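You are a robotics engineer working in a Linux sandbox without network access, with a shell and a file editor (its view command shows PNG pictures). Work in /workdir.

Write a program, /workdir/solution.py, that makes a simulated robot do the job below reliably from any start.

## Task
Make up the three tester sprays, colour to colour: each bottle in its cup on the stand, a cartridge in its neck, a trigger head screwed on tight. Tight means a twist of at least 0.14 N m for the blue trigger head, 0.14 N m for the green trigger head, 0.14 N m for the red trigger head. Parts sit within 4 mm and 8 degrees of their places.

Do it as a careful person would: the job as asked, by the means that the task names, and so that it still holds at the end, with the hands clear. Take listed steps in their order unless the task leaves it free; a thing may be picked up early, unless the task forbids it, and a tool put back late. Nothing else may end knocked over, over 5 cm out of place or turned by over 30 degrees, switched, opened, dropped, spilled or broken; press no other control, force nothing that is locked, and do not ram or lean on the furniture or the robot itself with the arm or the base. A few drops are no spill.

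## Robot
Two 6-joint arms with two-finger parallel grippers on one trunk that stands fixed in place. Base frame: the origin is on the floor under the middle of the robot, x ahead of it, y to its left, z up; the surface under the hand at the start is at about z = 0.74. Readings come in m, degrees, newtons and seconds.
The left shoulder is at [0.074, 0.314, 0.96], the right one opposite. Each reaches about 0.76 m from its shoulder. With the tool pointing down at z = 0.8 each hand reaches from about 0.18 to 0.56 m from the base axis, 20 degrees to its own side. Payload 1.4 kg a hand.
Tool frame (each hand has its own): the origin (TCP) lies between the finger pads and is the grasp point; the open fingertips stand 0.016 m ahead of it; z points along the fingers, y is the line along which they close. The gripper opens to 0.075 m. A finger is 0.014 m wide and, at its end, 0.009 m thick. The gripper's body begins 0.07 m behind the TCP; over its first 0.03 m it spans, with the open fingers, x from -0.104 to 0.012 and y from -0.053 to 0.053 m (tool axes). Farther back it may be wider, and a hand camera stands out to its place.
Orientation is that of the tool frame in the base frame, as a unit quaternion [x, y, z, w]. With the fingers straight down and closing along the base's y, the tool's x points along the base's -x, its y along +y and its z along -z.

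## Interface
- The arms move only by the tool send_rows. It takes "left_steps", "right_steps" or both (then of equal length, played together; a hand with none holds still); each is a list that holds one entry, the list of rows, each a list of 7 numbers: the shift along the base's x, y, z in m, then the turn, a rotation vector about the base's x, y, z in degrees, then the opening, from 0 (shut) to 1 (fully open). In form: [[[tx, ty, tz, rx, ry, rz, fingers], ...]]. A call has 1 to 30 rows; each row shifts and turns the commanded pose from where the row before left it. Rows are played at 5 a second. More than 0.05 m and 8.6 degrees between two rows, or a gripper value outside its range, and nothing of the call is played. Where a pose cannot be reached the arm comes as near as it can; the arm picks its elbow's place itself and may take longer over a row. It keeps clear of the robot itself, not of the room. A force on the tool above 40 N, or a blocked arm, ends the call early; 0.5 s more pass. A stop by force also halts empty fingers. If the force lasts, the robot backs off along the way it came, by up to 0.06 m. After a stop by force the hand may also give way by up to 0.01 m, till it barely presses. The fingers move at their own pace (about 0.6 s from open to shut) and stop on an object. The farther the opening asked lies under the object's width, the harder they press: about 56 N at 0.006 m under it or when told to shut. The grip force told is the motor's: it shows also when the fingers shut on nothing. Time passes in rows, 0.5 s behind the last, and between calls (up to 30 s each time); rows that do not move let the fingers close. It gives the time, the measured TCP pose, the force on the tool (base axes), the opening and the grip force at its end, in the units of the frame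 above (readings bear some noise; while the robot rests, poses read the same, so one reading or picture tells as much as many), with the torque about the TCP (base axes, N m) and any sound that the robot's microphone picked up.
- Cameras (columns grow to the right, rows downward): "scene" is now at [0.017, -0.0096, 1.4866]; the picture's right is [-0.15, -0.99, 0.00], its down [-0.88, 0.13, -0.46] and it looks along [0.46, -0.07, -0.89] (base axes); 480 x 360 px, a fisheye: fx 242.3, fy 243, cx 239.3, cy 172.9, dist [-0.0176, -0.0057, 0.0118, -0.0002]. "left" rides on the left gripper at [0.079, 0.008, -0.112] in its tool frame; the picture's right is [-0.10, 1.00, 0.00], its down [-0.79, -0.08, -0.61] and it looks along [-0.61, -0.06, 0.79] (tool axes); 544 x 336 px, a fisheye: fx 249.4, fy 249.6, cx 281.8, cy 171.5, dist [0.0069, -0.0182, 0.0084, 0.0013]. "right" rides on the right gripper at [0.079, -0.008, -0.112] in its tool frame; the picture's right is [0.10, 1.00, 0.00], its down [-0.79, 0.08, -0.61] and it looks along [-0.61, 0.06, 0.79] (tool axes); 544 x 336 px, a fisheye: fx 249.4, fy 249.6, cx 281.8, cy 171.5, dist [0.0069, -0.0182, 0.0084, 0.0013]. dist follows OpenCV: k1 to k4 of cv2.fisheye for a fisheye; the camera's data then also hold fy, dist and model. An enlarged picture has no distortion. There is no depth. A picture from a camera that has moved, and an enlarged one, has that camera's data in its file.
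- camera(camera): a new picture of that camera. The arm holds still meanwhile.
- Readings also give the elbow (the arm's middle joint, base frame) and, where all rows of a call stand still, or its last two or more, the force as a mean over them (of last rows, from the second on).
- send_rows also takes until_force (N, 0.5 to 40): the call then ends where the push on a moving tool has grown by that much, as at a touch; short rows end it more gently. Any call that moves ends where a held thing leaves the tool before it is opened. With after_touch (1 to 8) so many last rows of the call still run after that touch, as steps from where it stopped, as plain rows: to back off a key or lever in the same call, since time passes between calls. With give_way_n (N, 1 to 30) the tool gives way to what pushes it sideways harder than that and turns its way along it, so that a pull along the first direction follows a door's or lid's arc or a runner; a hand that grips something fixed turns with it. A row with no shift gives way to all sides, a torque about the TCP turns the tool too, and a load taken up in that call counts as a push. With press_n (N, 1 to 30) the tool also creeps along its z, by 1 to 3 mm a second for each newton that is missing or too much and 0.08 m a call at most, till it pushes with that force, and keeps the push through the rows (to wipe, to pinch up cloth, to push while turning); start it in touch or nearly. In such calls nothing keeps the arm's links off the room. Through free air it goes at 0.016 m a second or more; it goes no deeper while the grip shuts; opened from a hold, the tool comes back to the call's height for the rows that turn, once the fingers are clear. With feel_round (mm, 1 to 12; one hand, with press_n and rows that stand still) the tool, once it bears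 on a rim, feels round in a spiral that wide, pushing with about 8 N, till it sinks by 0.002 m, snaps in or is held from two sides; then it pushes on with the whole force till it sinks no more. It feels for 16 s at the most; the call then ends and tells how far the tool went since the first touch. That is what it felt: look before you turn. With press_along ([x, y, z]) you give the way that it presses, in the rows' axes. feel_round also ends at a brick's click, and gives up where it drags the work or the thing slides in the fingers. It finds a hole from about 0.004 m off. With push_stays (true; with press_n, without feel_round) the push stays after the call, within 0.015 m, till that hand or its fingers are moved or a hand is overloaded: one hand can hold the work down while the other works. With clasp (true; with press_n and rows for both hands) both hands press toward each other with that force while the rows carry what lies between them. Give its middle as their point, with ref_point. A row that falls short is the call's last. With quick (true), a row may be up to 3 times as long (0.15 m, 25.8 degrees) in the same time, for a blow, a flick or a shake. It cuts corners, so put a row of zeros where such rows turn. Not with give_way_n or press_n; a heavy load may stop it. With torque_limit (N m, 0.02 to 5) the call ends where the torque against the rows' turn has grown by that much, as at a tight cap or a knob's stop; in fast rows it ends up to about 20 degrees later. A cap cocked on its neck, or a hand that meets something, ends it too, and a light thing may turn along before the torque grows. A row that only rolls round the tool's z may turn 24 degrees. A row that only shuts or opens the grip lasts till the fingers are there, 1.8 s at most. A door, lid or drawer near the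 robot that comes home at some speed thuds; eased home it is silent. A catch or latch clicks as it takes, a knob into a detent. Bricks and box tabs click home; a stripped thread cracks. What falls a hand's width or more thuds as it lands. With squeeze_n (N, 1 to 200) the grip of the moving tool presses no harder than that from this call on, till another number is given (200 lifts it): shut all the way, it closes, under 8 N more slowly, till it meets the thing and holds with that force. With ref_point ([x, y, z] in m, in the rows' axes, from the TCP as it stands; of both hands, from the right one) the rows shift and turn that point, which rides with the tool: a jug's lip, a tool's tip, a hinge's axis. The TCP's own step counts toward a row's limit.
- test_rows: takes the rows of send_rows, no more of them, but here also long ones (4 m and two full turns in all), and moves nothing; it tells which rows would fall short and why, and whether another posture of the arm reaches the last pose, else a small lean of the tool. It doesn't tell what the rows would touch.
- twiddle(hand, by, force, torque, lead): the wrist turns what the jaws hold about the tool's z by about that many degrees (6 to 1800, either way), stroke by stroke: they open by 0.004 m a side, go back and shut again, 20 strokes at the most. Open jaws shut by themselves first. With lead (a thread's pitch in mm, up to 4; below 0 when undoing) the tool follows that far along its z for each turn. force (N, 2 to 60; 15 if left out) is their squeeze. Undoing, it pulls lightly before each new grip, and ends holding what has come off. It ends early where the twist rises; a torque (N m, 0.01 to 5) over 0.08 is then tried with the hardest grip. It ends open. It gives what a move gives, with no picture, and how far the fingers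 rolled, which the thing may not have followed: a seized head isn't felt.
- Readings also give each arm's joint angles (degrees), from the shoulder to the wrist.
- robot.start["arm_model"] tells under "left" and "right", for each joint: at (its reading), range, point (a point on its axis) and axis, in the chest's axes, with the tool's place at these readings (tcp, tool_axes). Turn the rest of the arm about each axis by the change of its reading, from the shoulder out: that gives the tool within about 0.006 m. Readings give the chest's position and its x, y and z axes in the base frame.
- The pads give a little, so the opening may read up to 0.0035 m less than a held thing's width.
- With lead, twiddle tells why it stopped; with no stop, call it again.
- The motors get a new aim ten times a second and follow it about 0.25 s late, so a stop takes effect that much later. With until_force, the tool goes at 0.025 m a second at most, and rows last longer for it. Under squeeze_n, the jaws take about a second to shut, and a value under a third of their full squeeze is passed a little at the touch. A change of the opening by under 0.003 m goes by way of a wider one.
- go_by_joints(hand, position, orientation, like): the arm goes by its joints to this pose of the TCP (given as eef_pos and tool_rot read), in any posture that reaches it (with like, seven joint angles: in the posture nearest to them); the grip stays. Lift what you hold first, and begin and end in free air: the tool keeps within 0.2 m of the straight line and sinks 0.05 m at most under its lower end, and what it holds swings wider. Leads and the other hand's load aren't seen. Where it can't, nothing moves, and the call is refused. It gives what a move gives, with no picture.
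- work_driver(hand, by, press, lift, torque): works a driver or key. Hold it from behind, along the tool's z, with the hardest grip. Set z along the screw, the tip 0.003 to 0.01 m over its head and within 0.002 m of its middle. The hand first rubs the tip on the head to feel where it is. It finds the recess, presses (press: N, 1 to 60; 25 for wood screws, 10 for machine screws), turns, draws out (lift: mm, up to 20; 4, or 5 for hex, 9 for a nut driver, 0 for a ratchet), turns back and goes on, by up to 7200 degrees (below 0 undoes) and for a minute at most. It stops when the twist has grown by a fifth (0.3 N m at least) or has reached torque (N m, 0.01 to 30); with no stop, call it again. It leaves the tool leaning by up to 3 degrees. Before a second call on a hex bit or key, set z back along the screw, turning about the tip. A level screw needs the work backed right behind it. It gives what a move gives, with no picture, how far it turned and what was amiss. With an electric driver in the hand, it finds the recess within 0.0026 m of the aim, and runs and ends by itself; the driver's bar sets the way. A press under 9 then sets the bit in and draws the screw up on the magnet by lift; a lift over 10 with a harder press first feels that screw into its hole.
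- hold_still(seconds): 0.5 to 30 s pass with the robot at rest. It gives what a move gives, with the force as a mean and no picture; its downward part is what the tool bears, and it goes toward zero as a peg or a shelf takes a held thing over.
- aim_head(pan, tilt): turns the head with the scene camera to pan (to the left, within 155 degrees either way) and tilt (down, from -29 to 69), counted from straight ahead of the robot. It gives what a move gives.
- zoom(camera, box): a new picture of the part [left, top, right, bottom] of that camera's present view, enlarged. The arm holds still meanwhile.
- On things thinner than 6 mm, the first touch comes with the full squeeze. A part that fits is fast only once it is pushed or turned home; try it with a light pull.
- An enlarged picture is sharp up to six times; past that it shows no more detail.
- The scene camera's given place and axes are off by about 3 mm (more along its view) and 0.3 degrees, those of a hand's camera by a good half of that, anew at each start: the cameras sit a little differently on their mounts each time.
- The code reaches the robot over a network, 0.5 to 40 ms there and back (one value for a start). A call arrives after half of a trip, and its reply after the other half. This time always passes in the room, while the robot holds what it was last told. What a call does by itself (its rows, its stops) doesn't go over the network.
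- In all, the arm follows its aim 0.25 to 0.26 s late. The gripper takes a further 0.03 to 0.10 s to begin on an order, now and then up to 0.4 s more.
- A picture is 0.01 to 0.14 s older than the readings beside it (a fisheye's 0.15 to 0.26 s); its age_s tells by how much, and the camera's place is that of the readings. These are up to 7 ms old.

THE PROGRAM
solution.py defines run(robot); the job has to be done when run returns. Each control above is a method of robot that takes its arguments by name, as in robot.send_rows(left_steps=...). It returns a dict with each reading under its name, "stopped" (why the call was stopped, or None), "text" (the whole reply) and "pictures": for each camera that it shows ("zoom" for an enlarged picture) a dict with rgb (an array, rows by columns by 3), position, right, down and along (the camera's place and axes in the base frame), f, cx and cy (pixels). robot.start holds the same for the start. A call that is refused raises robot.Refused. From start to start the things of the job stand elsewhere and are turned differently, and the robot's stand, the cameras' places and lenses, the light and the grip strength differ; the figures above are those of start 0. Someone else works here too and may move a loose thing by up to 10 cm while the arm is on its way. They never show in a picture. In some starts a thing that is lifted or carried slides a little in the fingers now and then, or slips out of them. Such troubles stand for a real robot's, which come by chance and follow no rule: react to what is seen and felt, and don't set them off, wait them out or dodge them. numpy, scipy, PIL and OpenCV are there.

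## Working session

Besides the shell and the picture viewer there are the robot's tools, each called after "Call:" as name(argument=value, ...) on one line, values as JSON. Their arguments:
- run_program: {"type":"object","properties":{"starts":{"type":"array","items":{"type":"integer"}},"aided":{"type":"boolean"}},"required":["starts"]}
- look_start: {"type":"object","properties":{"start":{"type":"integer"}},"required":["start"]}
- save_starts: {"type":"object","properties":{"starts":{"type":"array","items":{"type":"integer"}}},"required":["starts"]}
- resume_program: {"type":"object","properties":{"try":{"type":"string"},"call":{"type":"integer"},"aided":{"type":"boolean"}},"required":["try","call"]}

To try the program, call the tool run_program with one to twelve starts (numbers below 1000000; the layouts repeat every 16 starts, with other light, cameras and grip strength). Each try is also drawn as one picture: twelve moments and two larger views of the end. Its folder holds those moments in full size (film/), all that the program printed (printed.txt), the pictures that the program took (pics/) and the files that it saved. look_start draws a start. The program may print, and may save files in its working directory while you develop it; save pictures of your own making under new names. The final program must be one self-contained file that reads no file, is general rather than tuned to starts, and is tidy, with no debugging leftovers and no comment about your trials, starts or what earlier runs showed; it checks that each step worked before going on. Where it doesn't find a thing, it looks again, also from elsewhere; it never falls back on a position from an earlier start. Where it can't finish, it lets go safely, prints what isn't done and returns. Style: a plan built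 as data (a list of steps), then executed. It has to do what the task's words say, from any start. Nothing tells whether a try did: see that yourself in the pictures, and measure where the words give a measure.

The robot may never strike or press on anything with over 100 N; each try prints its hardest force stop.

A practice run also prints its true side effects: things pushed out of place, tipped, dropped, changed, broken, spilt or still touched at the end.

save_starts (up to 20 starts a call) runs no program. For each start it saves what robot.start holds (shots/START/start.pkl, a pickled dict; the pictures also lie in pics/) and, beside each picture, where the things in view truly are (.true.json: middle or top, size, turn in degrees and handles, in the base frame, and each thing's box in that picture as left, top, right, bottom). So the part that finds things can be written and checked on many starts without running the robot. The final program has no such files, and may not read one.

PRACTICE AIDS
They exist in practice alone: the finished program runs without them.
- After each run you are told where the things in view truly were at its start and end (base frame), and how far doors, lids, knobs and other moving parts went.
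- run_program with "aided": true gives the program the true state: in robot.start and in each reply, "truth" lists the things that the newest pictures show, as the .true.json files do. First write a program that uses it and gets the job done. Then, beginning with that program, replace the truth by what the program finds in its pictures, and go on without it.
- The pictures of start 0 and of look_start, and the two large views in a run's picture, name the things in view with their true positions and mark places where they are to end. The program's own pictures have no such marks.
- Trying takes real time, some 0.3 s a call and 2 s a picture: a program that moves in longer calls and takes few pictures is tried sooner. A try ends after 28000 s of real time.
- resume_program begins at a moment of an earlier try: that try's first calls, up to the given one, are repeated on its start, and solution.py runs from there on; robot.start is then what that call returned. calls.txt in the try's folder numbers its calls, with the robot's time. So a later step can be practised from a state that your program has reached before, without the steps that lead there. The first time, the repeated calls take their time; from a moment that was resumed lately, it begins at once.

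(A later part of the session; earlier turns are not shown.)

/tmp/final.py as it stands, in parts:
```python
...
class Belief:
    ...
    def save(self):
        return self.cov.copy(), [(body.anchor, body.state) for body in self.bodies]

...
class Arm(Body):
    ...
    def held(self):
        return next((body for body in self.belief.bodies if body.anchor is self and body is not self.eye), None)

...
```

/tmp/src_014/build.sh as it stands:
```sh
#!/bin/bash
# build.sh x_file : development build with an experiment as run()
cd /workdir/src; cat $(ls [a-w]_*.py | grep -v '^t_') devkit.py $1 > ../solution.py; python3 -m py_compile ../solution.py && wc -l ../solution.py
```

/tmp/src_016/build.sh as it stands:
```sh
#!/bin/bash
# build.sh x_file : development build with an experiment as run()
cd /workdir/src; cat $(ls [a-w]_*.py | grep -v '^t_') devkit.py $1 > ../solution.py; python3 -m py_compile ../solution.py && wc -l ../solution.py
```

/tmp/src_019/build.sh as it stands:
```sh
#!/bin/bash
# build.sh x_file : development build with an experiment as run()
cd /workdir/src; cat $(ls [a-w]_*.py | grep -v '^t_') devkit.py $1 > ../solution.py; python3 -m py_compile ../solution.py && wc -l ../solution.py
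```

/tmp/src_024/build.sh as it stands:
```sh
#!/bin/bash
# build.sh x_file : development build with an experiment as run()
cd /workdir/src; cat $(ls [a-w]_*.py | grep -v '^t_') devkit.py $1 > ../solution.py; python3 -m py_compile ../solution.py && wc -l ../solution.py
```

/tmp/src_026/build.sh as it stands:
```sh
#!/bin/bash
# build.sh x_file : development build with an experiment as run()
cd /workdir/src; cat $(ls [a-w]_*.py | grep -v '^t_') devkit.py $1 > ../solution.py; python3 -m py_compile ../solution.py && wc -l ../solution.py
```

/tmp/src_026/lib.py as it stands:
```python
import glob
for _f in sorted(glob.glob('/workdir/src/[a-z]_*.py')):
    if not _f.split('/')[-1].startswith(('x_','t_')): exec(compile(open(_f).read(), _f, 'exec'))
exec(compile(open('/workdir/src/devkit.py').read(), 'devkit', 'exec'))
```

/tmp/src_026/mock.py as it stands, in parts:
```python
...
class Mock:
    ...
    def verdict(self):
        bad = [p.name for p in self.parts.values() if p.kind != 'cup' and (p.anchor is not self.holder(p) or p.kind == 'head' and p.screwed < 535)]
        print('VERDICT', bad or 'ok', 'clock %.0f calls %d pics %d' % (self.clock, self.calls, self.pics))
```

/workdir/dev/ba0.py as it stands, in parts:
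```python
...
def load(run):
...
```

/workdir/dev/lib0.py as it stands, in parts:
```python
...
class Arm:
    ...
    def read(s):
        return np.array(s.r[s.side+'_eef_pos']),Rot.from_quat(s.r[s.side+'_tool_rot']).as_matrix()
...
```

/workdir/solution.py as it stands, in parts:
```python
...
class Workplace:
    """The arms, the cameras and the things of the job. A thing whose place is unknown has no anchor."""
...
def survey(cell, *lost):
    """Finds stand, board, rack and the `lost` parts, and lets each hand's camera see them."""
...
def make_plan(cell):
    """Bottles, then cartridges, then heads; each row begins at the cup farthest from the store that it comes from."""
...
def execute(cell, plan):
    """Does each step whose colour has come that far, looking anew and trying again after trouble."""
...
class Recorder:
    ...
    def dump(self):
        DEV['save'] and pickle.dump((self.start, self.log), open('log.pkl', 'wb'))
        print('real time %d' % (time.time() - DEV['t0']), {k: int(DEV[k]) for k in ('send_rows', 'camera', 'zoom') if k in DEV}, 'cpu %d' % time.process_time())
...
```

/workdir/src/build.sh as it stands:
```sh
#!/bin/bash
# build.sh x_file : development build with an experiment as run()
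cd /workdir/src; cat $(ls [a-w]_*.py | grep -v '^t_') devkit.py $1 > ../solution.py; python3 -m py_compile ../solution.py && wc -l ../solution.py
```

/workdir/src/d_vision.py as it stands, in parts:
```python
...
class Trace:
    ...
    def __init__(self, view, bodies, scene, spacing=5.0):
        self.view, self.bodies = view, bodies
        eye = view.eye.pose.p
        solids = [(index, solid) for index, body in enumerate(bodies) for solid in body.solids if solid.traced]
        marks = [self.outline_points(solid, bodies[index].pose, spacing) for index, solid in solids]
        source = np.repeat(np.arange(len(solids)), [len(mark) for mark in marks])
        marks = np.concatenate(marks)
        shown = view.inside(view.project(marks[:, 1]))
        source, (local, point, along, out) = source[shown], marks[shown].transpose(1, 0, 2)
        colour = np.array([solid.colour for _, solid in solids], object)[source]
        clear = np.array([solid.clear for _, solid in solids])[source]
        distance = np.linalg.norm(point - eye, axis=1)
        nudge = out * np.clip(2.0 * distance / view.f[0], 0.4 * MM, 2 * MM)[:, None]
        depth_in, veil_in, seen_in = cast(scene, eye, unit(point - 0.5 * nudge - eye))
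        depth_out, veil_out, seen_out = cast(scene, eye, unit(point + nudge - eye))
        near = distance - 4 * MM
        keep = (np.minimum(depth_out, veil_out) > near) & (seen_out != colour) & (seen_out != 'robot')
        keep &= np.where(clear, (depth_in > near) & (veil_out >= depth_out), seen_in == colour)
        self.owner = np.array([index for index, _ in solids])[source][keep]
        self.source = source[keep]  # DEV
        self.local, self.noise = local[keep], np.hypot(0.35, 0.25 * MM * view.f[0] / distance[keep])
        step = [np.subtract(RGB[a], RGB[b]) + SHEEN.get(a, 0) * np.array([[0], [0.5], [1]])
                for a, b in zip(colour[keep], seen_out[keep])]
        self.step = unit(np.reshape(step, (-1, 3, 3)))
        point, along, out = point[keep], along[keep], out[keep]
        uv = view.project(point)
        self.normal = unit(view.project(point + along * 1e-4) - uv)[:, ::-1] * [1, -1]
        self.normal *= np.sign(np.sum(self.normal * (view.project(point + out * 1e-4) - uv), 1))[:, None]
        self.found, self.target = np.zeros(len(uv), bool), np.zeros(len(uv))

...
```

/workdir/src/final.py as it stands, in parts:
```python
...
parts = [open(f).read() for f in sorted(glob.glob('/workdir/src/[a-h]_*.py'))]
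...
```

```bash
cd /workdir/src; sed -i 's/depth_in, veil_in, seen_in/depth_in, _, seen_in/' d_vision.py; python3 final.py /workdir/solution.py; python3 /tmp/lint.py /workdir/solution.py | head -4
cat > t_giveup.py <<'E'
# the built solution.py on the mock, with one kind of step made to fail for one colour
import sys
exec(open('/workdir/src/lib.py').read()); exec(open('/workdir/src/mock.py').read())
S = {}; exec(compile(open('/workdir/solution.py').read(), 'solution', 'exec'), S)
if sys.argv[2] == 'sink':
    plain = S['sink']; S['sink'] = lambda cell, arm, *a: False if arm.held.name == 'green cartridge' else plain(cell, arm, *a)
else:
    plain = S['stroke']
    def stroke(cell, arm, head, length):
        if head.colour == 'green' and head.screwed > 1: raise S['Trouble']('made to fail')
        plain(cell, arm, head, length)
    S['stroke'] = stroke
m = Mock(int(sys.argv[1])); S['run'](m); m.verdict(); print([(a.gap, a.held) for a in m.arms.values()], {p.name: getattr(p.anchor, 'name', None) for p in m.parts.values() if p.colour == 'green'})
E
export OMP_NUM_THREADS=1 OPENBLAS_NUM_THREADS=1
(timeout 560 python3 t_giveup.py 11 sink > /tmp/g1.txt 2>&1 &  timeout 560 python3 t_giveup.py 4 stroke > /tmp/g2.txt 2>&1; wait); tail -20 /tmp/g1.txt /tmp/g2.txt
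```

```text
1741 lines
unused top: ['run']
attrs never read: set()
blank runs: [] trailing: []
comments: ['# ---------------------------------------------------------------- poses', '# ---------------------------------------------------------------- shapes, in mm', 'SLOTS = {  # kind of part: the fixture that it stands on, and its three places there', '# ---------------------------------------------------------------- what is believed about places', '# ---------------------------------------------------------------- fitting shapes to pictures', '# ---------------------------------------------------------------- the arms', '# ---------------------------------------------------------------- the workplace', 'LOOSENESS = {  # how far a part may lie off its place on a fixture', '# ---------------------------------------------------------------- moving about', '# ---------------------------------------------------------------- carrying parts', '# In mm. low, width, opening: where the fingertips hold the part, its width there and the gap to take it with.', '# lift: the way out of its store. tip: its lower end. seat: its height on the holder. depth: how far it sinks', '# there from the first touch. slack: how exactly it has to be lined up. drop: how much of the way it may be', "# left to slide by itself. rise: the hand's way off it.", 'SLIDE = 4.0  # degrees that a part may tilt in the fingers and still be placed', '# ---------------------------------------------------------------- screwing', "TIGHT_TWIST = 0.3  # beyond the joints' friction: the 0.14 N m that are asked for, and a margin", '# ---------------------------------------------------------------- finding things, at first and again', '# ---------------------------------------------------------------- the plan']tail: option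 used in invalid context -- 2
```

```bash
for f in /tmp/g1.txt /tmp/g2.txt; do tail -n 20 $f | cut -c1-220; echo; done
```

```text
transfer: the green cartridge does not go into the green bottle
transfer: the green cartridge does not go into the green bottle
transfer: the green cartridge does not go into the green bottle
transfer: the green cartridge does not go into the green bottle
   MOCK stood green cartridge
   MOCK hand touches blue head right -4 at 345
Not done: green cartridge in its bottle, green head on its bottle, green head tight
VERDICT ['green cartridge', 'green head'] clock 539 calls 280 pics 155
[(75.0, None), (75.0, None)] {'green cup': 'stand', 'green bottle': 'green cup', 'green cartridge': None, 'green head': 'rack'}

   MOCK hand touches blue head right -4 at 209
tighten: made to fail
tighten: made to fail
tighten: made to fail
tighten: made to fail
Not done: green head tight
VERDICT ['green head'] clock 552 calls 283 pics 133
[(75.0, None), (75.0, None)] {'green cup': 'stand', 'green bottle': 'green cup', 'green cartridge': 'green bottle', 'green head': 'green bottle'}
```

Call:
run_program(starts=[20000,31217,42434,53651,64868,76085,87302,98519,109736,220953,332170,443387])

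```text
start 20000: the program ran to its end; ended at 716 s after 447 calls; force stops 0; side effects: none; picture: runs/027_start20000/film.png
truly, at the start (base frame, m): tester stand middle [0.421, 0.043, 0.76], turned -101.0 degrees; blue tester bottle middle [0.46, 0.353, 0.816], turned -90.0 degrees; blue cartridge middle [0.55, 0.265, 0.774], turned -90.0 degrees; green tester bottle middle [0.55, 0.353, 0.816], turned -90.0 degrees; green cartridge middle [0.37, 0.265, 0.774], turned -90.0 degrees; red tester bottle middle [0.37, 0.353, 0.816], turned -90.0 degrees; red cartridge middle [0.46, 0.265, 0.774], turned -90.0 degrees; blue trigger head middle [0.552, -0.302, 0.836], turned 5.0 degrees; green trigger head middle [0.462, -0.309, 0.836], turned 5.0 degrees; red trigger head middle [0.373, -0.316, 0.836], turned 5.0 degrees; sprayer board middle [0.461, -0.298, 0.796], turned -85.0 degrees; shelf divider middle [0.36, 0.547, 0.775], turned 0.0 degrees; shelf divider middle [0.41, 0.547, 0.775], turned 0.0 degrees; shelf divider middle [0.46, 0.547, 0.775], turned 0.0 degrees; bath cleaner card middle [0.294, 0.724, 0.778], turned -90.0 degrees; divider holder middle [0.46, 0.547, 0.75], turned -90.0 degrees
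truly, at the end (base frame, m): tester stand middle [0.421, 0.043, 0.76], turned -101.0 degrees; blue tester bottle middle [0.449, 0.158, 0.817], turned -106.0 degrees; blue cartridge middle [0.448, 0.158, 0.869], turned -107.0 degrees; green tester bottle middle [0.426, 0.042, 0.817], turned -106.0 degrees; green cartridge middle [0.425, 0.043, 0.869], turned -112.0 degrees; red tester bottle middle [0.402, -0.074, 0.817], turned -106.0 degrees; red cartridge middle [0.402, -0.073, 0.869], turned -55.0 degrees; blue trigger head middle [0.44, 0.151, 0.855], turned -50.0 degrees; green trigger head middle [0.418, 0.034, 0.855], turned -46.0 degrees; red trigger head middle [0.392, -0.071, 0.855], turned -105.0 degrees; sprayer board middle [0.461, -0.296, 0.796], turned -86.0 degrees; bottle board middle [0.46, 0.315, 0.756], turned -90.0 degrees; shelf divider middle [0.36, 0.547, 0.775], turned 0.0 degrees; shelf divider middle [0.41, 0.547, 0.775], turned 0.0 degrees; shelf divider middle [0.46, 0.547, 0.775], turned 0.0 degrees; divider holder middle [0.46, 0.547, 0.75], turned -90.0 degrees
All three sprays are made up.

start 31217: the program ran to its end; ended at 760 s after 472 calls; force stops 0; side effects: none; picture: runs/027_start31217/film.png
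truly, at the start (base frame, m): tester stand middle [0.451, -0.002, 0.76], turned -81.0 degrees; blue tester bottle middle [0.449, 0.354, 0.816], turned -96.0 degrees; blue cartridge middle [0.53, 0.257, 0.774], turned -96.0 degrees; green tester bottle middle [0.539, 0.345, 0.816], turned -96.0 degrees; green cartridge middle [0.351, 0.275, 0.774], turned -96.0 degrees; red tester bottle middle [0.36, 0.363, 0.816], turned -96.0 degrees; red cartridge middle [0.441, 0.266, 0.774], turned -96.0 degrees; blue trigger head middle [0.526, -0.287, 0.836], turned 2.0 degrees; green trigger head middle [0.436, -0.29, 0.836], turned 2.0 degrees; red trigger head middle [0.346, -0.293, 0.836], turned 2.0 degrees; sprayer board middle [0.436, -0.279, 0.796], turned -88.0 degrees; blue dishcloth middle [0.381, -0.602, 0.753]; shelf divider middle [0.36, 0.547, 0.775], turned 0.0 degrees; yellow tray middle [0.58, -0.602, 0.752], turned -90.0 degrees; shelf divider middle [0.41, 0.547, 0.775], turned 0.0 degrees; bath cleaner card middle [0.294, 0.724, 0.778], turned -90.0 degrees
truly, at the end (base frame, m): tester stand middle [0.451, -0.002, 0.76], turned -81.0 degrees; blue tester bottle middle [0.437, 0.115, 0.817], turned -85.0 degrees; blue cartridge middle [0.436, 0.115, 0.869], turned -154.0 degrees; green tester bottle middle [0.456, -0.001, 0.817], turned -85.0 degrees; green cartridge middle [0.455, -0.002, 0.869], turned -146.0 degrees; red tester bottle middle [0.475, -0.118, 0.817], turned -84.0 degrees; red cartridge middle [0.475, -0.117, 0.869], turned 152.0 degrees; blue trigger head middle [0.442, 0.126, 0.855], turned 155.0 degrees; green trigger head middle [0.461, 0.009, 0.855], turned 156.0 degrees; red trigger head middle [0.48, -0.107, 0.855], turned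 156.0 degrees; sprayer board middle [0.437, -0.279, 0.796], turned -88.0 degrees; bottle board middle [0.445, 0.316, 0.756], turned -96.0 degrees; shelf divider middle [0.36, 0.547, 0.775], turned 0.0 degrees; shelf divider middle [0.41, 0.547, 0.775], turned 0.0 degrees; shelf divider middle [0.46, 0.547, 0.775], turned 0.0 degrees; divider holder middle [0.46, 0.547, 0.75], turned -90.0 degrees
transfer: the left arm stopped in row 7 (left hand): the held thing left the tool; the commanded pose is now the measured one
All three sprays are made up.

start 42434: the program ran to its end; ended at 700 s after 438 calls; force stops 0; side effects: none; picture: runs/027_start42434/film.png
truly, at the start (base frame, m): tester stand middle [0.452, 0.046, 0.76], turned -93.0 degrees; blue tester bottle middle [0.464, 0.353, 0.816], turned -91.0 degrees; blue cartridge middle [0.553, 0.264, 0.774], turned -91.0 degrees; green tester bottle middle [0.554, 0.352, 0.816], turned -91.0 degrees; green cartridge middle [0.373, 0.267, 0.774], turned -91.0 degrees; red tester bottle middle [0.374, 0.355, 0.816], turned -91.0 degrees; red cartridge middle [0.463, 0.265, 0.774], turned -91.0 degrees; blue trigger head middle [0.537, -0.262, 0.836], turned -10.0 degrees; green trigger head middle [0.448, -0.247, 0.836], turned -10.0 degrees; red trigger head middle [0.359, -0.232, 0.836], turned -10.0 degrees; sprayer board middle [0.45, -0.236, 0.796], turned -100.0 degrees; blue dishcloth middle [0.381, -0.602, 0.753]; shelf divider middle [0.36, 0.547, 0.775], turned 0.0 degrees; yellow tray middle [0.58, -0.602, 0.752], turned -90.0 degrees; shelf divider middle [0.41, 0.547, 0.775], turned 0.0 degrees; bath cleaner card middle [0.294, 0.724, 0.778], turned -90.0 degrees
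truly, at the end (base frame, m): tester stand middle [0.452, 0.046, 0.76], turned -93.0 degrees; blue tester bottle middle [0.464, 0.164, 0.817], turned -98.0 degrees; blue cartridge middle [0.464, 0.164, 0.869], turned -118.0 degrees; green tester bottle middle [0.457, 0.046, 0.817], turned -98.0 degrees; green cartridge middle [0.457, 0.047, 0.869], turned -115.0 degrees; red tester bottle middle [0.451, -0.072, 0.817], turned -98.0 degrees; red cartridge middle [0.45, -0.073, 0.869], turned -57.0 degrees; blue trigger head middle [0.469, 0.174, 0.855], turned 152.0 degrees; green trigger head middle [0.464, 0.055, 0.855], turned 143.0 degrees; red trigger head middle [0.456, -0.062, 0.855], turned 153.0 degrees; sprayer board middle [0.45, -0.236, 0.796], turned -99.0 degrees; bottle board middle [0.463, 0.316, 0.756], turned -91.0 degrees; shelf divider middle [0.36, 0.547, 0.775], turned 0.0 degrees; shelf divider middle [0.41, 0.547, 0.775], turned 0.0 degrees; shelf divider middle [0.46, 0.547, 0.775], turned 0.0 degrees; divider holder middle [0.46, 0.547, 0.75], turned -90.0 degrees
All three sprays are made up.

start 53651: the program ran to its end; ended at 889 s after 543 calls; force stops 0; side effects: none; picture: runs/027_start53651/film.png
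truly, at the start (base frame, m): tester stand middle [0.451, 0.027, 0.76], turned -114.0 degrees; blue tester bottle middle [0.46, 0.353, 0.816], turned -90.0 degrees; blue cartridge middle [0.55, 0.265, 0.774], turned -90.0 degrees; green tester bottle middle [0.55, 0.353, 0.816], turned -90.0 degrees; green cartridge middle [0.37, 0.265, 0.774], turned -90.0 degrees; red tester bottle middle [0.37, 0.353, 0.816], turned -90.0 degrees; red cartridge middle [0.46, 0.265, 0.774], turned -90.0 degrees; blue trigger head middle [0.545, -0.297, 0.836], turned 5.0 degrees; green trigger head middle [0.456, -0.305, 0.836], turned 5.0 degrees; red trigger head middle [0.366, -0.314, 0.836], turned 5.0 degrees; sprayer board middle [0.455, -0.294, 0.796], turned -85.0 degrees; shelf divider middle [0.36, 0.547, 0.775], turned 0.0 degrees; tester leaflet middle [0.741, -0.02, 0.873], turned -84.0 degrees; shelf divider middle [0.41, 0.547, 0.775], turned 0.0 degrees; bath cleaner card middle [0.294, 0.724, 0.778], turned -90.0 degrees; shelf divider middle [0.46, 0.547, 0.775], turned 0.0 degrees
truly, at the end (base frame, m): tester stand middle [0.451, 0.027, 0.76], turned -114.0 degrees; blue tester bottle middle [0.504, 0.132, 0.817], turned -119.0 degrees; blue cartridge middle [0.505, 0.132, 0.869], turned -62.0 degrees; green tester bottle middle [0.455, 0.025, 0.817], turned -119.0 degrees; green cartridge middle [0.456, 0.026, 0.869], turned -117.0 degrees; red tester bottle middle [0.407, -0.083, 0.817], turned -119.0 degrees; red cartridge middle [0.407, -0.081, 0.869], turned -155.0 degrees; blue trigger head middle [0.494, 0.127, 0.855], turned -64.0 degrees; green trigger head middle [0.446, 0.019, 0.855], turned -56.0 degrees; red trigger head middle [0.4,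 -0.091, 0.855], turned -38.0 degrees; sprayer board middle [0.455, -0.294, 0.796], turned -84.0 degrees; bottle board middle [0.459, 0.315, 0.756], turned -90.0 degrees; shelf divider middle [0.36, 0.547, 0.775], turned 0.0 degrees; shelf divider middle [0.41, 0.547, 0.775], turned 0.0 degrees; shelf divider middle [0.46, 0.547, 0.775], turned 0.0 degrees; divider holder middle [0.46, 0.547, 0.75], turned -90.0 degrees
All three sprays are made up.

start 64868: the program ran to its end; ended at 732 s after 474 calls; force stops 0; side effects: none; picture: runs/027_start64868/film.png
truly, at the start (base frame, m): tester stand middle [0.442, 0.005, 0.76], turned -72.0 degrees; blue tester bottle middle [0.453, 0.354, 0.816], turned -90.0 degrees; blue cartridge middle [0.543, 0.266, 0.774], turned -90.0 degrees; green tester bottle middle [0.543, 0.354, 0.816], turned -90.0 degrees; green cartridge middle [0.363, 0.266, 0.774], turned -90.0 degrees; red tester bottle middle [0.363, 0.354, 0.816], turned -90.0 degrees; red cartridge middle [0.453, 0.266, 0.774], turned -90.0 degrees; blue trigger head middle [0.546, -0.284, 0.836], turned -5.0 degrees; green trigger head middle [0.456, -0.276, 0.836], turned -5.0 degrees; red trigger head middle [0.366, -0.269, 0.836], turned -5.0 degrees; sprayer board middle [0.457, -0.265, 0.796], turned -95.0 degrees; blue dishcloth middle [0.381, -0.602, 0.753]; shelf divider middle [0.36, 0.547, 0.775], turned 0.0 degrees; yellow tray middle [0.58, -0.602, 0.752], turned -90.0 degrees; shelf divider middle [0.41, 0.547, 0.775], turned 0.0 degrees; shelf divider middle [0.46, 0.547, 0.775], turned 0.0 degrees
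truly, at the end (base frame, m): tester stand middle [0.443, 0.005, 0.76], turned -72.0 degrees; blue tester bottle middle [0.41, 0.119, 0.817], turned -77.0 degrees; blue cartridge middle [0.411, 0.12, 0.869], turned -137.0 degrees; green tester bottle middle [0.447, 0.006, 0.817], turned -74.0 degrees; green cartridge middle [0.447, 0.006, 0.869], turned -64.0 degrees; red tester bottle middle [0.484, -0.105, 0.817], turned -77.0 degrees; red cartridge middle [0.485, -0.104, 0.869], turned -98.0 degrees; blue trigger head middle [0.411, 0.13, 0.855], turned 176.0 degrees; green trigger head middle [0.451, 0.016, 0.855], turned 158.0 degrees; red trigger head middle [0.491, -0.097, 0.855], turned 141.0 degrees; sprayer board middle [0.457, -0.266, 0.796], turned -95.0 degrees; bottle board middle [0.453, 0.316, 0.756], turned -90.0 degrees; shelf divider middle [0.36, 0.547, 0.775], turned 0.0 degrees; shelf divider middle [0.41, 0.547, 0.775], turned 0.0 degrees; shelf divider middle [0.46, 0.547, 0.775], turned 0.0 degrees; divider holder middle [0.46, 0.547, 0.75], turned -90.0 degrees
All three sprays are made up.

start 76085: the program ran to its end; ended at 779 s after 496 calls; force stops 0; side effects: none; picture: runs/027_start76085/film.png
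truly, at the start (base frame, m): tester stand middle [0.455, 0.04, 0.76], turned -86.0 degrees; blue tester bottle middle [0.46, 0.353, 0.816], turned -90.0 degrees; blue cartridge middle [0.55, 0.265, 0.774], turned -90.0 degrees; green tester bottle middle [0.55, 0.353, 0.816], turned -90.0 degrees; green cartridge middle [0.37, 0.265, 0.774], turned -90.0 degrees; red tester bottle middle [0.37, 0.353, 0.816], turned -90.0 degrees; red cartridge middle [0.46, 0.265, 0.774], turned -90.0 degrees; blue trigger head middle [0.53, -0.242, 0.836], turned 10.0 degrees; green trigger head middle [0.441, -0.258, 0.836], turned 10.0 degrees; red trigger head middle [0.353, -0.274, 0.836], turned 10.0 degrees; sprayer board middle [0.439, -0.247, 0.796], turned -80.0 degrees; blue dishcloth middle [0.381, -0.602, 0.753]; shelf divider middle [0.36, 0.547, 0.775], turned 0.0 degrees; yellow tray middle [0.58, -0.602, 0.752], turned -90.0 degrees; shelf divider middle [0.41, 0.547, 0.775], turned 0.0 degrees; bath cleaner card middle [0.294, 0.724, 0.778], turned -90.0 degrees
truly, at the end (base frame, m): tester stand middle [0.455, 0.04, 0.76], turned -86.0 degrees; blue tester bottle middle [0.452, 0.159, 0.817], turned -90.0 degrees; blue cartridge middle [0.451, 0.158, 0.869], turned -124.0 degrees; green tester bottle middle [0.461, 0.041, 0.817], turned -90.0 degrees; green cartridge middle [0.461, 0.041, 0.869], turned -128.0 degrees; red tester bottle middle [0.469, -0.077, 0.817], turned -91.0 degrees; red cartridge middle [0.468, -0.076, 0.869], turned -50.0 degrees; blue trigger head middle [0.456, 0.169, 0.855], turned 162.0 degrees; green trigger head middle [0.45, 0.039, 0.855], turned -77.0 degrees; red trigger head middle [0.458, -0.073, 0.855], turned -111.0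 degrees; sprayer board middle [0.438, -0.244, 0.796], turned -81.0 degrees; bottle board middle [0.459, 0.316, 0.756], turned -90.0 degrees; shelf divider middle [0.36, 0.547, 0.775], turned 0.0 degrees; shelf divider middle [0.41, 0.547, 0.775], turned 0.0 degrees; shelf divider middle [0.46, 0.547, 0.775], turned 0.0 degrees; divider holder middle [0.46, 0.547, 0.75], turned -90.0 degrees
All three sprays are made up.

start 87302: the program ran to its end; ended at 801 s after 502 calls; force stops 0; side effects: none; picture: runs/027_start87302/film.png
truly, at the start (base frame, m): tester stand middle [0.461, 0.021, 0.76], turned -98.0 degrees; blue tester bottle middle [0.443, 0.352, 0.816], turned -100.0 degrees; blue cartridge middle [0.517, 0.251, 0.774], turned -100.0 degrees; green tester bottle middle [0.532, 0.337, 0.816], turned -100.0 degrees; green cartridge middle [0.34, 0.28, 0.774], turned -100.0 degrees; red tester bottle middle [0.354, 0.367, 0.816], turned -100.0 degrees; red cartridge middle [0.428, 0.265, 0.774], turned -100.0 degrees; blue trigger head middle [0.542, -0.285, 0.836], turned -8.0 degrees; green trigger head middle [0.452, -0.273, 0.836], turned -8.0 degrees; red trigger head middle [0.363, -0.262, 0.836], turned -8.0 degrees; sprayer board middle [0.454, -0.262, 0.796], turned -98.0 degrees; blue dishcloth middle [0.381, -0.602, 0.753]; shelf divider middle [0.36, 0.547, 0.775], turned 0.0 degrees; yellow tray middle [0.58, -0.602, 0.752], turned -90.0 degrees; shelf divider middle [0.41, 0.547, 0.775], turned 0.0 degrees; bath cleaner card middle [0.294, 0.724, 0.778], turned -90.0 degrees
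truly, at the end (base frame, m): tester stand middle [0.461, 0.021, 0.76], turned -98.0 degrees; blue tester bottle middle [0.483, 0.137, 0.817], turned -102.0 degrees; blue cartridge middle [0.483, 0.137, 0.869], turned -33.0 degrees; green tester bottle middle [0.466, 0.02, 0.817], turned -102.0 degrees; green cartridge middle [0.466, 0.02, 0.869], turned -148.0 degrees; red tester bottle middle [0.45, -0.097, 0.817], turned -101.0 degrees; red cartridge middle [0.449, -0.096, 0.869], turned -146.0 degrees; blue trigger head middle [0.487, 0.148, 0.855], turned 159.0 degrees; green trigger head middle [0.473, 0.03, 0.855], turned 145.0 degrees; red trigger head middle [0.454, -0.086, 0.855], turned 157.0 degrees; sprayer board middle [0.454, -0.263, 0.796], turned -98.0 degrees; bottle board middle [0.436, 0.315, 0.756], turned -99.0 degrees; shelf divider middle [0.36, 0.547, 0.775], turned 0.0 degrees; shelf divider middle [0.41, 0.547, 0.775], turned 0.0 degrees; shelf divider middle [0.46, 0.547, 0.775], turned 0.0 degrees; divider holder middle [0.46, 0.547, 0.75], turned -90.0 degrees
All three sprays are made up.

start 98519: the program ran to its end; ended at 783 s after 498 calls; force stops 0; side effects: none; picture: runs/027_start98519/film.png
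truly, at the start (base frame, m): tester stand middle [0.456, 0.0, 0.76], turned -94.0 degrees; blue tester bottle middle [0.46, 0.353, 0.816], turned -90.0 degrees; blue cartridge middle [0.55, 0.265, 0.774], turned -90.0 degrees; green tester bottle middle [0.55, 0.353, 0.816], turned -90.0 degrees; green cartridge middle [0.37, 0.265, 0.774], turned -90.0 degrees; red tester bottle middle [0.37, 0.353, 0.816], turned -90.0 degrees; red cartridge middle [0.46, 0.265, 0.774], turned -90.0 degrees; blue trigger head middle [0.549, -0.287, 0.836], turned -6.0 degrees; green trigger head middle [0.459, -0.278, 0.836], turned -6.0 degrees; red trigger head middle [0.37, -0.268, 0.836], turned -6.0 degrees; sprayer board middle [0.461, -0.267, 0.796], turned -96.0 degrees; blue dishcloth middle [0.381, -0.602, 0.753]; shelf divider middle [0.36, 0.547, 0.775], turned 0.0 degrees; yellow tray middle [0.58, -0.602, 0.752], turned -90.0 degrees; shelf divider middle [0.41, 0.547, 0.775], turned 0.0 degrees; shelf divider middle [0.46, 0.547, 0.775], turned 0.0 degrees
truly, at the end (base frame, m): tester stand middle [0.456, 0.0, 0.76], turned -94.0 degrees; blue tester bottle middle [0.47, 0.117, 0.817], turned -99.0 degrees; blue cartridge middle [0.47, 0.118, 0.869], turned -119.0 degrees; green tester bottle middle [0.461, -0.001, 0.817], turned -99.0 degrees; green cartridge middle [0.461, -0.001, 0.869], turned -131.0 degrees; red tester bottle middle [0.452, -0.118, 0.817], turned -98.0 degrees; red cartridge middle [0.451, -0.118, 0.869], turned -141.0 degrees; blue trigger head middle [0.474, 0.128, 0.855], turned 162.0 degrees; green trigger head middle [0.466, 0.009, 0.855], turned 151.0 degrees; red trigger head middle [0.457, -0.108, 0.855], turned 152.0 degrees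; sprayer board middle [0.461, -0.264, 0.796], turned -96.0 degrees; bottle board middle [0.46, 0.316, 0.756], turned -90.0 degrees; shelf divider middle [0.36, 0.547, 0.775], turned 0.0 degrees; shelf divider middle [0.41, 0.547, 0.775], turned 0.0 degrees; shelf divider middle [0.46, 0.547, 0.775], turned 0.0 degrees; divider holder middle [0.46, 0.547, 0.75], turned -90.0 degrees
All three sprays are made up.

start 109736: the program ran to its end; ended at 739 s after 483 calls; force stops 0; side effects: none; picture: runs/027_start109736/film.png
truly, at the start (base frame, m): tester stand middle [0.449, 0.03, 0.76], turned -78.0 degrees; blue tester bottle middle [0.455, 0.353, 0.816], turned -92.0 degrees; blue cartridge middle [0.542, 0.263, 0.774], turned -92.0 degrees; green tester bottle middle [0.545, 0.351, 0.816], turned -92.0 degrees; green cartridge middle [0.362, 0.268, 0.774], turned -92.0 degrees; red tester bottle middle [0.365, 0.356, 0.816], turned -92.0 degrees; red cartridge middle [0.452, 0.265, 0.774], turned -92.0 degrees; blue trigger head middle [0.535, -0.27, 0.836], turned -2.0 degrees; green trigger head middle [0.445, -0.267, 0.836], turned -2.0 degrees; red trigger head middle [0.355, -0.265, 0.836], turned -2.0 degrees; sprayer board middle [0.446, -0.256, 0.796], turned -92.0 degrees; blue dishcloth middle [0.381, -0.602, 0.753]; yellow tray middle [0.58, -0.602, 0.752], turned -90.0 degrees; bottle board middle [0.454, 0.315, 0.756], turned -92.0 degrees; shelf divider middle [0.36, 0.547, 0.775], turned 0.0 degrees; shelf divider middle [0.41, 0.547, 0.775], turned 0.0 degrees
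truly, at the end (base frame, m): tester stand middle [0.449, 0.03, 0.76], turned -78.0 degrees; blue tester bottle middle [0.428, 0.147, 0.817], turned -82.0 degrees; blue cartridge middle [0.428, 0.147, 0.869], turned -94.0 degrees; green tester bottle middle [0.454, 0.031, 0.817], turned -82.0 degrees; green cartridge middle [0.454, 0.032, 0.869], turned -131.0 degrees; red tester bottle middle [0.479, -0.084, 0.817], turned -82.0 degrees; red cartridge middle [0.478, -0.084, 0.869], turned -58.0 degrees; blue trigger head middle [0.43, 0.158, 0.855], turned 172.0 degrees; green trigger head middle [0.458, 0.041, 0.855], turned 154.0 degrees; red trigger head middle [0.469, -0.08, 0.855], turned -113.0 degrees; sprayer board middle [0.446, -0.255, 0.796], turned -93.0 degrees; bottle board middle [0.453, 0.316, 0.756], turned -91.0 degrees; shelf divider middle [0.36, 0.547, 0.775], turned 0.0 degrees; shelf divider middle [0.41, 0.547, 0.775], turned 0.0 degrees; shelf divider middle [0.46, 0.547, 0.775], turned 0.0 degrees; divider holder middle [0.46, 0.547, 0.75], turned -90.0 degrees
All three sprays are made up.

start 220953: the program ran to its end; ended at 760 s after 488 calls; force stops 0; side effects: none; picture: runs/027_start220953/film.png
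truly, at the start (base frame, m): tester stand middle [0.424, 0.042, 0.76], turned -98.0 degrees; blue tester bottle middle [0.46, 0.353, 0.816], turned -90.0 degrees; blue cartridge middle [0.55, 0.265, 0.774], turned -90.0 degrees; green tester bottle middle [0.55, 0.353, 0.816], turned -90.0 degrees; green cartridge middle [0.37, 0.265, 0.774], turned -90.0 degrees; red tester bottle middle [0.37, 0.353, 0.816], turned -90.0 degrees; red cartridge middle [0.46, 0.265, 0.774], turned -90.0 degrees; blue trigger head middle [0.545, -0.25, 0.836], turned 6.0 degrees; green trigger head middle [0.455, -0.26, 0.836], turned 6.0 degrees; red trigger head middle [0.366, -0.269, 0.836], turned 6.0 degrees; sprayer board middle [0.454, -0.248, 0.796], turned -84.0 degrees; blue dishcloth middle [0.381, -0.602, 0.753]; shelf divider middle [0.36, 0.547, 0.775], turned 0.0 degrees; yellow tray middle [0.58, -0.602, 0.752], turned -90.0 degrees; shelf divider middle [0.41, 0.547, 0.775], turned 0.0 degrees; bath cleaner card middle [0.294, 0.724, 0.778], turned -90.0 degrees
truly, at the end (base frame, m): tester stand middle [0.424, 0.042, 0.76], turned -98.0 degrees; blue tester bottle middle [0.446, 0.158, 0.817], turned -102.0 degrees; blue cartridge middle [0.446, 0.158, 0.869], turned -105.0 degrees; green tester bottle middle [0.429, 0.041, 0.817], turned -103.0 degrees; green cartridge middle [0.429, 0.042, 0.869], turned -110.0 degrees; red tester bottle middle [0.412, -0.075, 0.817], turned -103.0 degrees; red cartridge middle [0.413, -0.074, 0.869], turned -62.0 degrees; blue trigger head middle [0.437, 0.151, 0.855], turned -54.0 degrees; green trigger head middle [0.435, 0.051, 0.855], turned 147.0 degrees; red trigger head middle [0.401, -0.073, 0.855], turned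 -101.0 degrees; sprayer board middle [0.456, -0.248, 0.796], turned -85.0 degrees; bottle board middle [0.46, 0.315, 0.756], turned -90.0 degrees; shelf divider middle [0.36, 0.547, 0.775], turned 0.0 degrees; shelf divider middle [0.41, 0.547, 0.775], turned 0.0 degrees; shelf divider middle [0.46, 0.547, 0.775], turned 0.0 degrees; divider holder middle [0.46, 0.547, 0.75], turned -90.0 degrees
All three sprays are made up.

start 332170: the program ran to its end; ended at 813 s after 511 calls; force stops 0; side effects: none; picture: runs/027_start332170/film.png
truly, at the start (base frame, m): tester stand middle [0.463, 0.027, 0.76], turned -98.0 degrees; blue tester bottle middle [0.46, 0.353, 0.816], turned -90.0 degrees; blue cartridge middle [0.55, 0.265, 0.774], turned -90.0 degrees; green tester bottle middle [0.55, 0.353, 0.816], turned -90.0 degrees; green cartridge middle [0.37, 0.265, 0.774], turned -90.0 degrees; red tester bottle middle [0.37, 0.353, 0.816], turned -90.0 degrees; red cartridge middle [0.46, 0.265, 0.774], turned -90.0 degrees; blue trigger head middle [0.533, -0.27, 0.836], turned 22.0 degrees; green trigger head middle [0.449, -0.303, 0.836], turned 22.0 degrees; red trigger head middle [0.369, -0.337, 0.836], turned 21.0 degrees; blue dishcloth middle [0.381, -0.602, 0.753]; sprayer board middle [0.445, -0.293, 0.796], turned -68.0 degrees; yellow tray middle [0.58, -0.602, 0.752], turned -90.0 degrees; shelf divider middle [0.36, 0.547, 0.775], turned 0.0 degrees; shelf divider middle [0.41, 0.547, 0.775], turned 0.0 degrees; bath cleaner card middle [0.294, 0.724, 0.778], turned -90.0 degrees
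truly, at the end (base frame, m): tester stand middle [0.463, 0.027, 0.76], turned -98.0 degrees; blue tester bottle middle [0.485, 0.143, 0.817], turned -102.0 degrees; blue cartridge middle [0.484, 0.143, 0.869], turned -108.0 degrees; green tester bottle middle [0.468, 0.027, 0.817], turned -103.0 degrees; green cartridge middle [0.468, 0.026, 0.869], turned -118.0 degrees; red tester bottle middle [0.45, -0.09, 0.817], turned -104.0 degrees; red cartridge middle [0.451, -0.09, 0.869], turned -146.0 degrees; blue trigger head middle [0.479, 0.134, 0.855], turned -31.0 degrees; green trigger head middle [0.462, 0.017, 0.855], turned -30.0 degrees; red trigger head middle [0.442, -0.098, 0.855], turned -47.0 degrees; sprayer board middle [0.448, -0.292, 0.796], turned -68.0 degrees; bottle board middle [0.46, 0.315, 0.756], turned -90.0 degrees; shelf divider middle [0.36, 0.547, 0.775], turned 0.0 degrees; shelf divider middle [0.41, 0.547, 0.775], turned 0.0 degrees; shelf divider middle [0.46, 0.547, 0.775], turned 0.0 degrees; divider holder middle [0.46, 0.547, 0.75], turned -90.0 degrees
All three sprays are made up.

start 443387: the program ran to its end; ended at 722 s after 458 calls; force stops 0; side effects: none; picture: runs/027_start443387/film.png
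truly, at the start (base frame, m): tester stand middle [0.437, 0.025, 0.76], turned -89.0 degrees; blue tester bottle middle [0.46, 0.353, 0.816], turned -90.0 degrees; blue cartridge middle [0.55, 0.265, 0.774], turned -90.0 degrees; green tester bottle middle [0.55, 0.353, 0.816], turned -90.0 degrees; green cartridge middle [0.37, 0.265, 0.774], turned -90.0 degrees; red tester bottle middle [0.37, 0.353, 0.816], turned -90.0 degrees; red cartridge middle [0.46, 0.265, 0.774], turned -90.0 degrees; blue trigger head middle [0.537, -0.285, 0.836], turned -9.0 degrees; green trigger head middle [0.448, -0.27, 0.836], turned -9.0 degrees; red trigger head middle [0.359, -0.255, 0.836], turned -9.0 degrees; sprayer board middle [0.45, -0.259, 0.796], turned -99.0 degrees; blue dishcloth middle [0.381, -0.602, 0.753]; shelf divider middle [0.36, 0.547, 0.775], turned 0.0 degrees; yellow tray middle [0.58, -0.602, 0.752], turned -90.0 degrees; shelf divider middle [0.41, 0.547, 0.775], turned 0.0 degrees; bath cleaner card middle [0.294, 0.724, 0.778], turned -90.0 degrees
truly, at the end (base frame, m): tester stand middle [0.437, 0.025, 0.76], turned -89.0 degrees; blue tester bottle middle [0.44, 0.144, 0.817], turned -94.0 degrees; blue cartridge middle [0.44, 0.144, 0.869], turned -115.0 degrees; green tester bottle middle [0.442, 0.026, 0.817], turned -94.0 degrees; green cartridge middle [0.441, 0.026, 0.869], turned -120.0 degrees; red tester bottle middle [0.443, -0.092, 0.817], turned -94.0 degrees; red cartridge middle [0.444, -0.092, 0.869], turned -70.0 degrees; blue trigger head middle [0.445, 0.154, 0.855], turned 156.0 degrees; green trigger head middle [0.448, 0.035, 0.855], turned 146.0 degrees; red trigger head middle [0.45, -0.083, 0.855], turned 145.0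 degrees; sprayer board middle [0.452, -0.259, 0.796], turned -99.0 degrees; bottle board middle [0.46, 0.315, 0.756], turned -90.0 degrees; shelf divider middle [0.36, 0.547, 0.775], turned 0.0 degrees; shelf divider middle [0.41, 0.547, 0.775], turned 0.0 degrees; shelf divider middle [0.46, 0.547, 0.775], turned 0.0 degrees; divider holder middle [0.46, 0.547, 0.75], turned -90.0 degrees
All three sprays are made up.
```

```bash
cd /workdir/runs/027_start31217; ls; ls pics | wc -l; grep -n -i "left the\|stopped" calls.txt | head; head -c 600 calls.txt
```

```text
calls.txt
film
film.png
pics
printed.txt
solution.py
266
1 2.1 s send_rows
2 5.2 s send_rows
3 7.2 s send_rows
4 8.4 s aim_head
5 8.4 s camera
6 10.3 s zoom
7 11.5 s zoom
8 15.0 s zoom
9 15.7 s zoom
10 18.5 s zoom
11 19.0 s zoom
12 21.5 s send_rows
13 21.5 s camera
14 25.8 s send_rows
15 25.8 s camera
16 28.3 s send_rows
17 28.4 s camera
18 32.1 s send_rows
19 32.1 s camera
20 36.2 s send_rows
21 38.1 s send_rows
22 38.2 s camera
23 41.3 s send_rows
24 41.3 s camera
25 44.2 s send_rows
26 44.2 s camera
27 45.8 s send_rows
28 46.8 s send_rows
29 47.9 s send_rows
30 49.1 s send_rows
31 50.4 s send_rows
32 55.5 s send_rows
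33 55.6 s camera
34 55.6 s zo
```

View /workdir/runs/027_start31217/film.png

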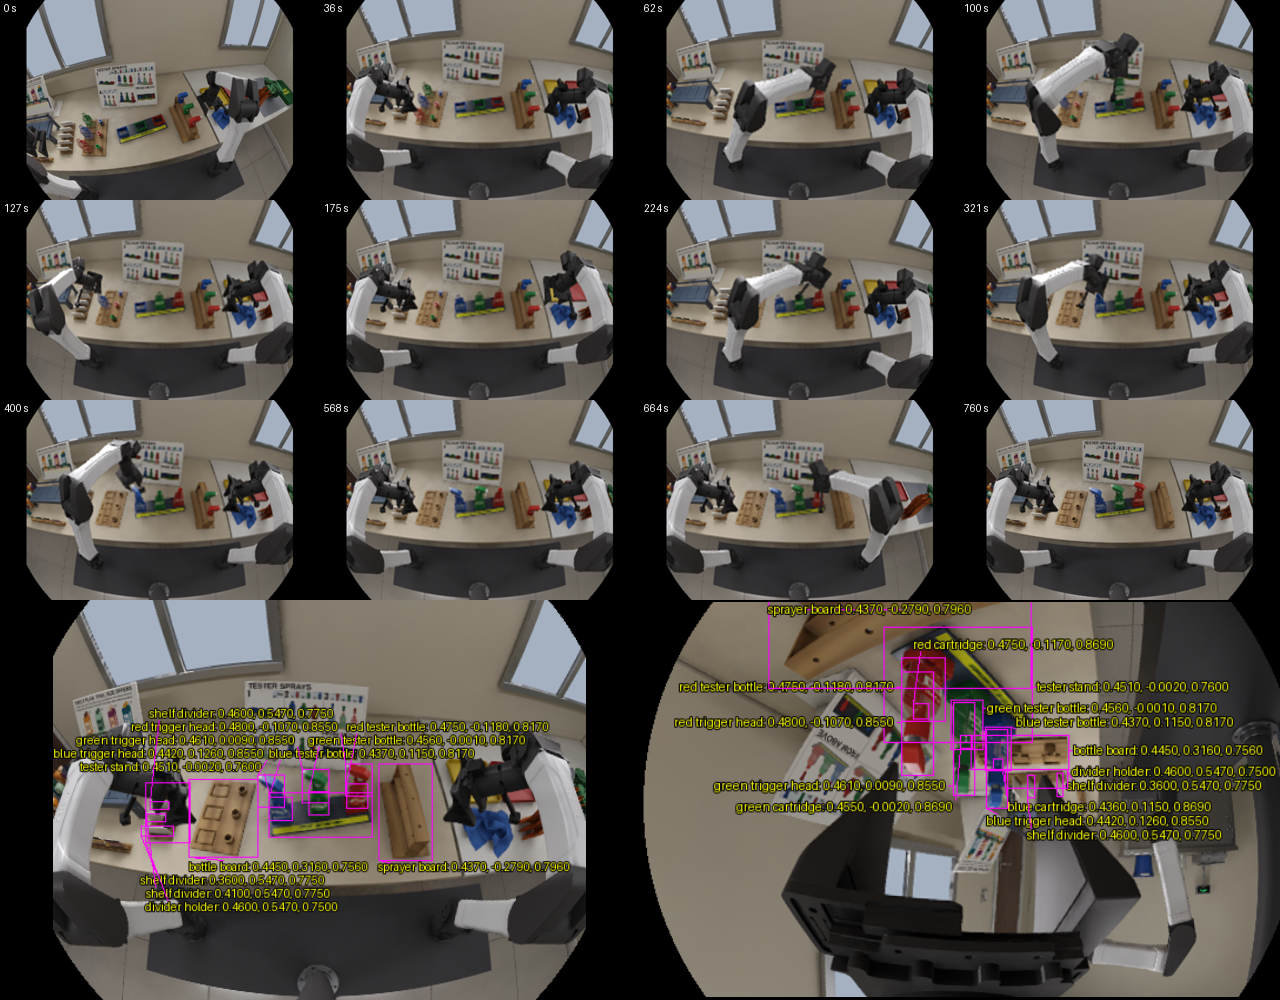

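```bash
cd /workdir/runs/027_start31217; grep -n aim_head calls.txt; n=$(grep -n aim_head calls.txt | sed -n 2p | cut -d: -f1); sed -n "$((n-26)),$((n+14))p" calls.txt | tr '\n' ';'; echo; ls pics | grep png | sed -n 22,52p | tr '\n' ' '; cat /workdir/mont.py
```

```text
4:4 8.4 s aim_head
103:103 164.6 s aim_head
77 119.8 s send_rows;78 119.8 s camera;79 119.9 s zoom;80 123.7 s send_rows;81 127.1 s send_rows;82 127.1 s camera;83 129.5 s send_rows;84 129.5 s camera;85 131.3 s send_rows;86 132.7 s send_rows;87 133.9 s send_rows;88 135.0 s send_rows;89 136.4 s send_rows;90 140.2 s send_rows;91 140.2 s camera;92 140.3 s zoom;93 144.7 s send_rows;94 145.6 s send_rows;95 145.7 s camera;96 145.7 s zoom;97 152.4 s send_rows;98 153.1 s send_rows;99 154.3 s send_rows;100 156.4 s send_rows;101 160.0 s send_rows;102 163.6 s send_rows;103 164.6 s aim_head;104 164.6 s camera;105 164.7 s zoom;106 165.6 s zoom;107 166.1 s zoom;108 166.7 s zoom;109 167.0 s zoom;110 169.3 s send_rows;111 169.4 s camera;112 172.9 s send_rows;113 172.9 s camera;114 175.1 s send_rows;115 175.1 s camera;116 178.7 s send_rows;117 178.7 s camera;
051_left.png 052_zoom.png 058_left.png 059_zoom.png 063_left.png 066_left.png 075_left.png 076_zoom.png 083_left.png 084_zoom.png 089_left.png 090_zoom.png 096_left.png 097_zoom.png 101_left.png 103_left.png 111_left.png 112_zoom.png 116_left.png 117_zoom.png 127_scene.png 128_zoom.png 129_zoom.png 130_zoom.png 131_zoom.png 132_zoom.png 134_left.png 136_left.png 139_right.png 141_right.png 145_left.png import sys
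from PIL import Image
def mont(files,out,cols=3,scale=1):
    ims=[Image.open(f).convert('RGB') for f in files]
    ims=[i.resize((int(i.width*scale),int(i.height*scale)),Image.LANCZOS) if scale!=1 else i for i in ims]
    w=max(i.width for i in ims);h=max(i.height for i in ims)
    rows=(len(ims)+cols-1)//cols
    W=Image.new('RGB',(w*min(cols,len(ims)),h*rows))
    for k,i in enumerate(ims): W.paste(i,((k%cols)*w,(k//cols)*h))
    W.save(out)
if __name__=='__main__':
    mont(sys.argv[4:],sys.argv[1],int(sys.argv[2]),float(sys.argv[3]))
```

```bash
cd /workdir/runs/027_start31217/pics; python3 - <<'E'
from PIL import Image
fs = ['103_left','111_left','112_zoom','116_left','117_zoom','128_zoom','130_zoom','132_zoom']
W = Image.new('RGB', (1500, 1000))
for k, f in enumerate(fs):
    i = Image.open(f + '.png').convert('RGB')
    import json; j = json.load(open(f + '.json'))
    if k < 5: i = i.rotate(180)
    i.thumbnail((500, 333)); W.paste(i, (k % 3 * 500, k // 3 * 333))
W.save('/tmp/slip.png')
E
```

```text
(no output)
```

View /tmp/slip.png

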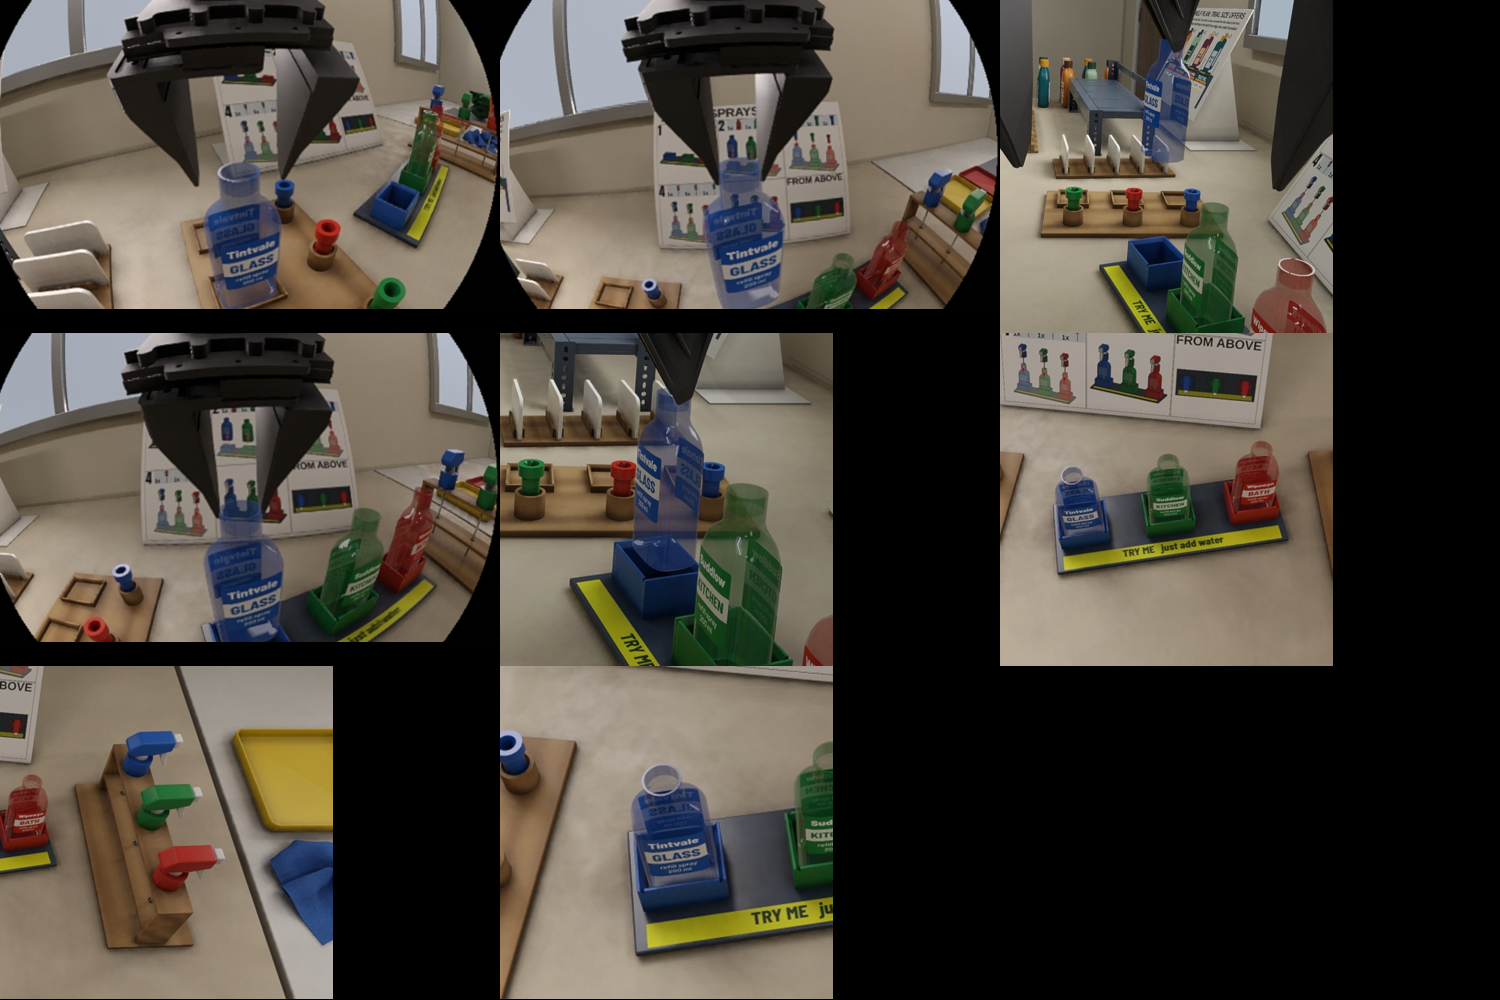

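```bash
cd /workdir/src; cp /workdir/solution.py /tmp/final_027.py; cp -r /workdir/src /tmp/src_027; cat > x_9.py <<'E'
def run(robot):
    robot = Recorder(robot)
    try:
        cell = Workplace(robot); survey(cell); execute(cell, make_plan(cell)[:4])
    finally: robot.dump()
E
./build.sh x_9.py
```

```text
1883 ../solution.py
```

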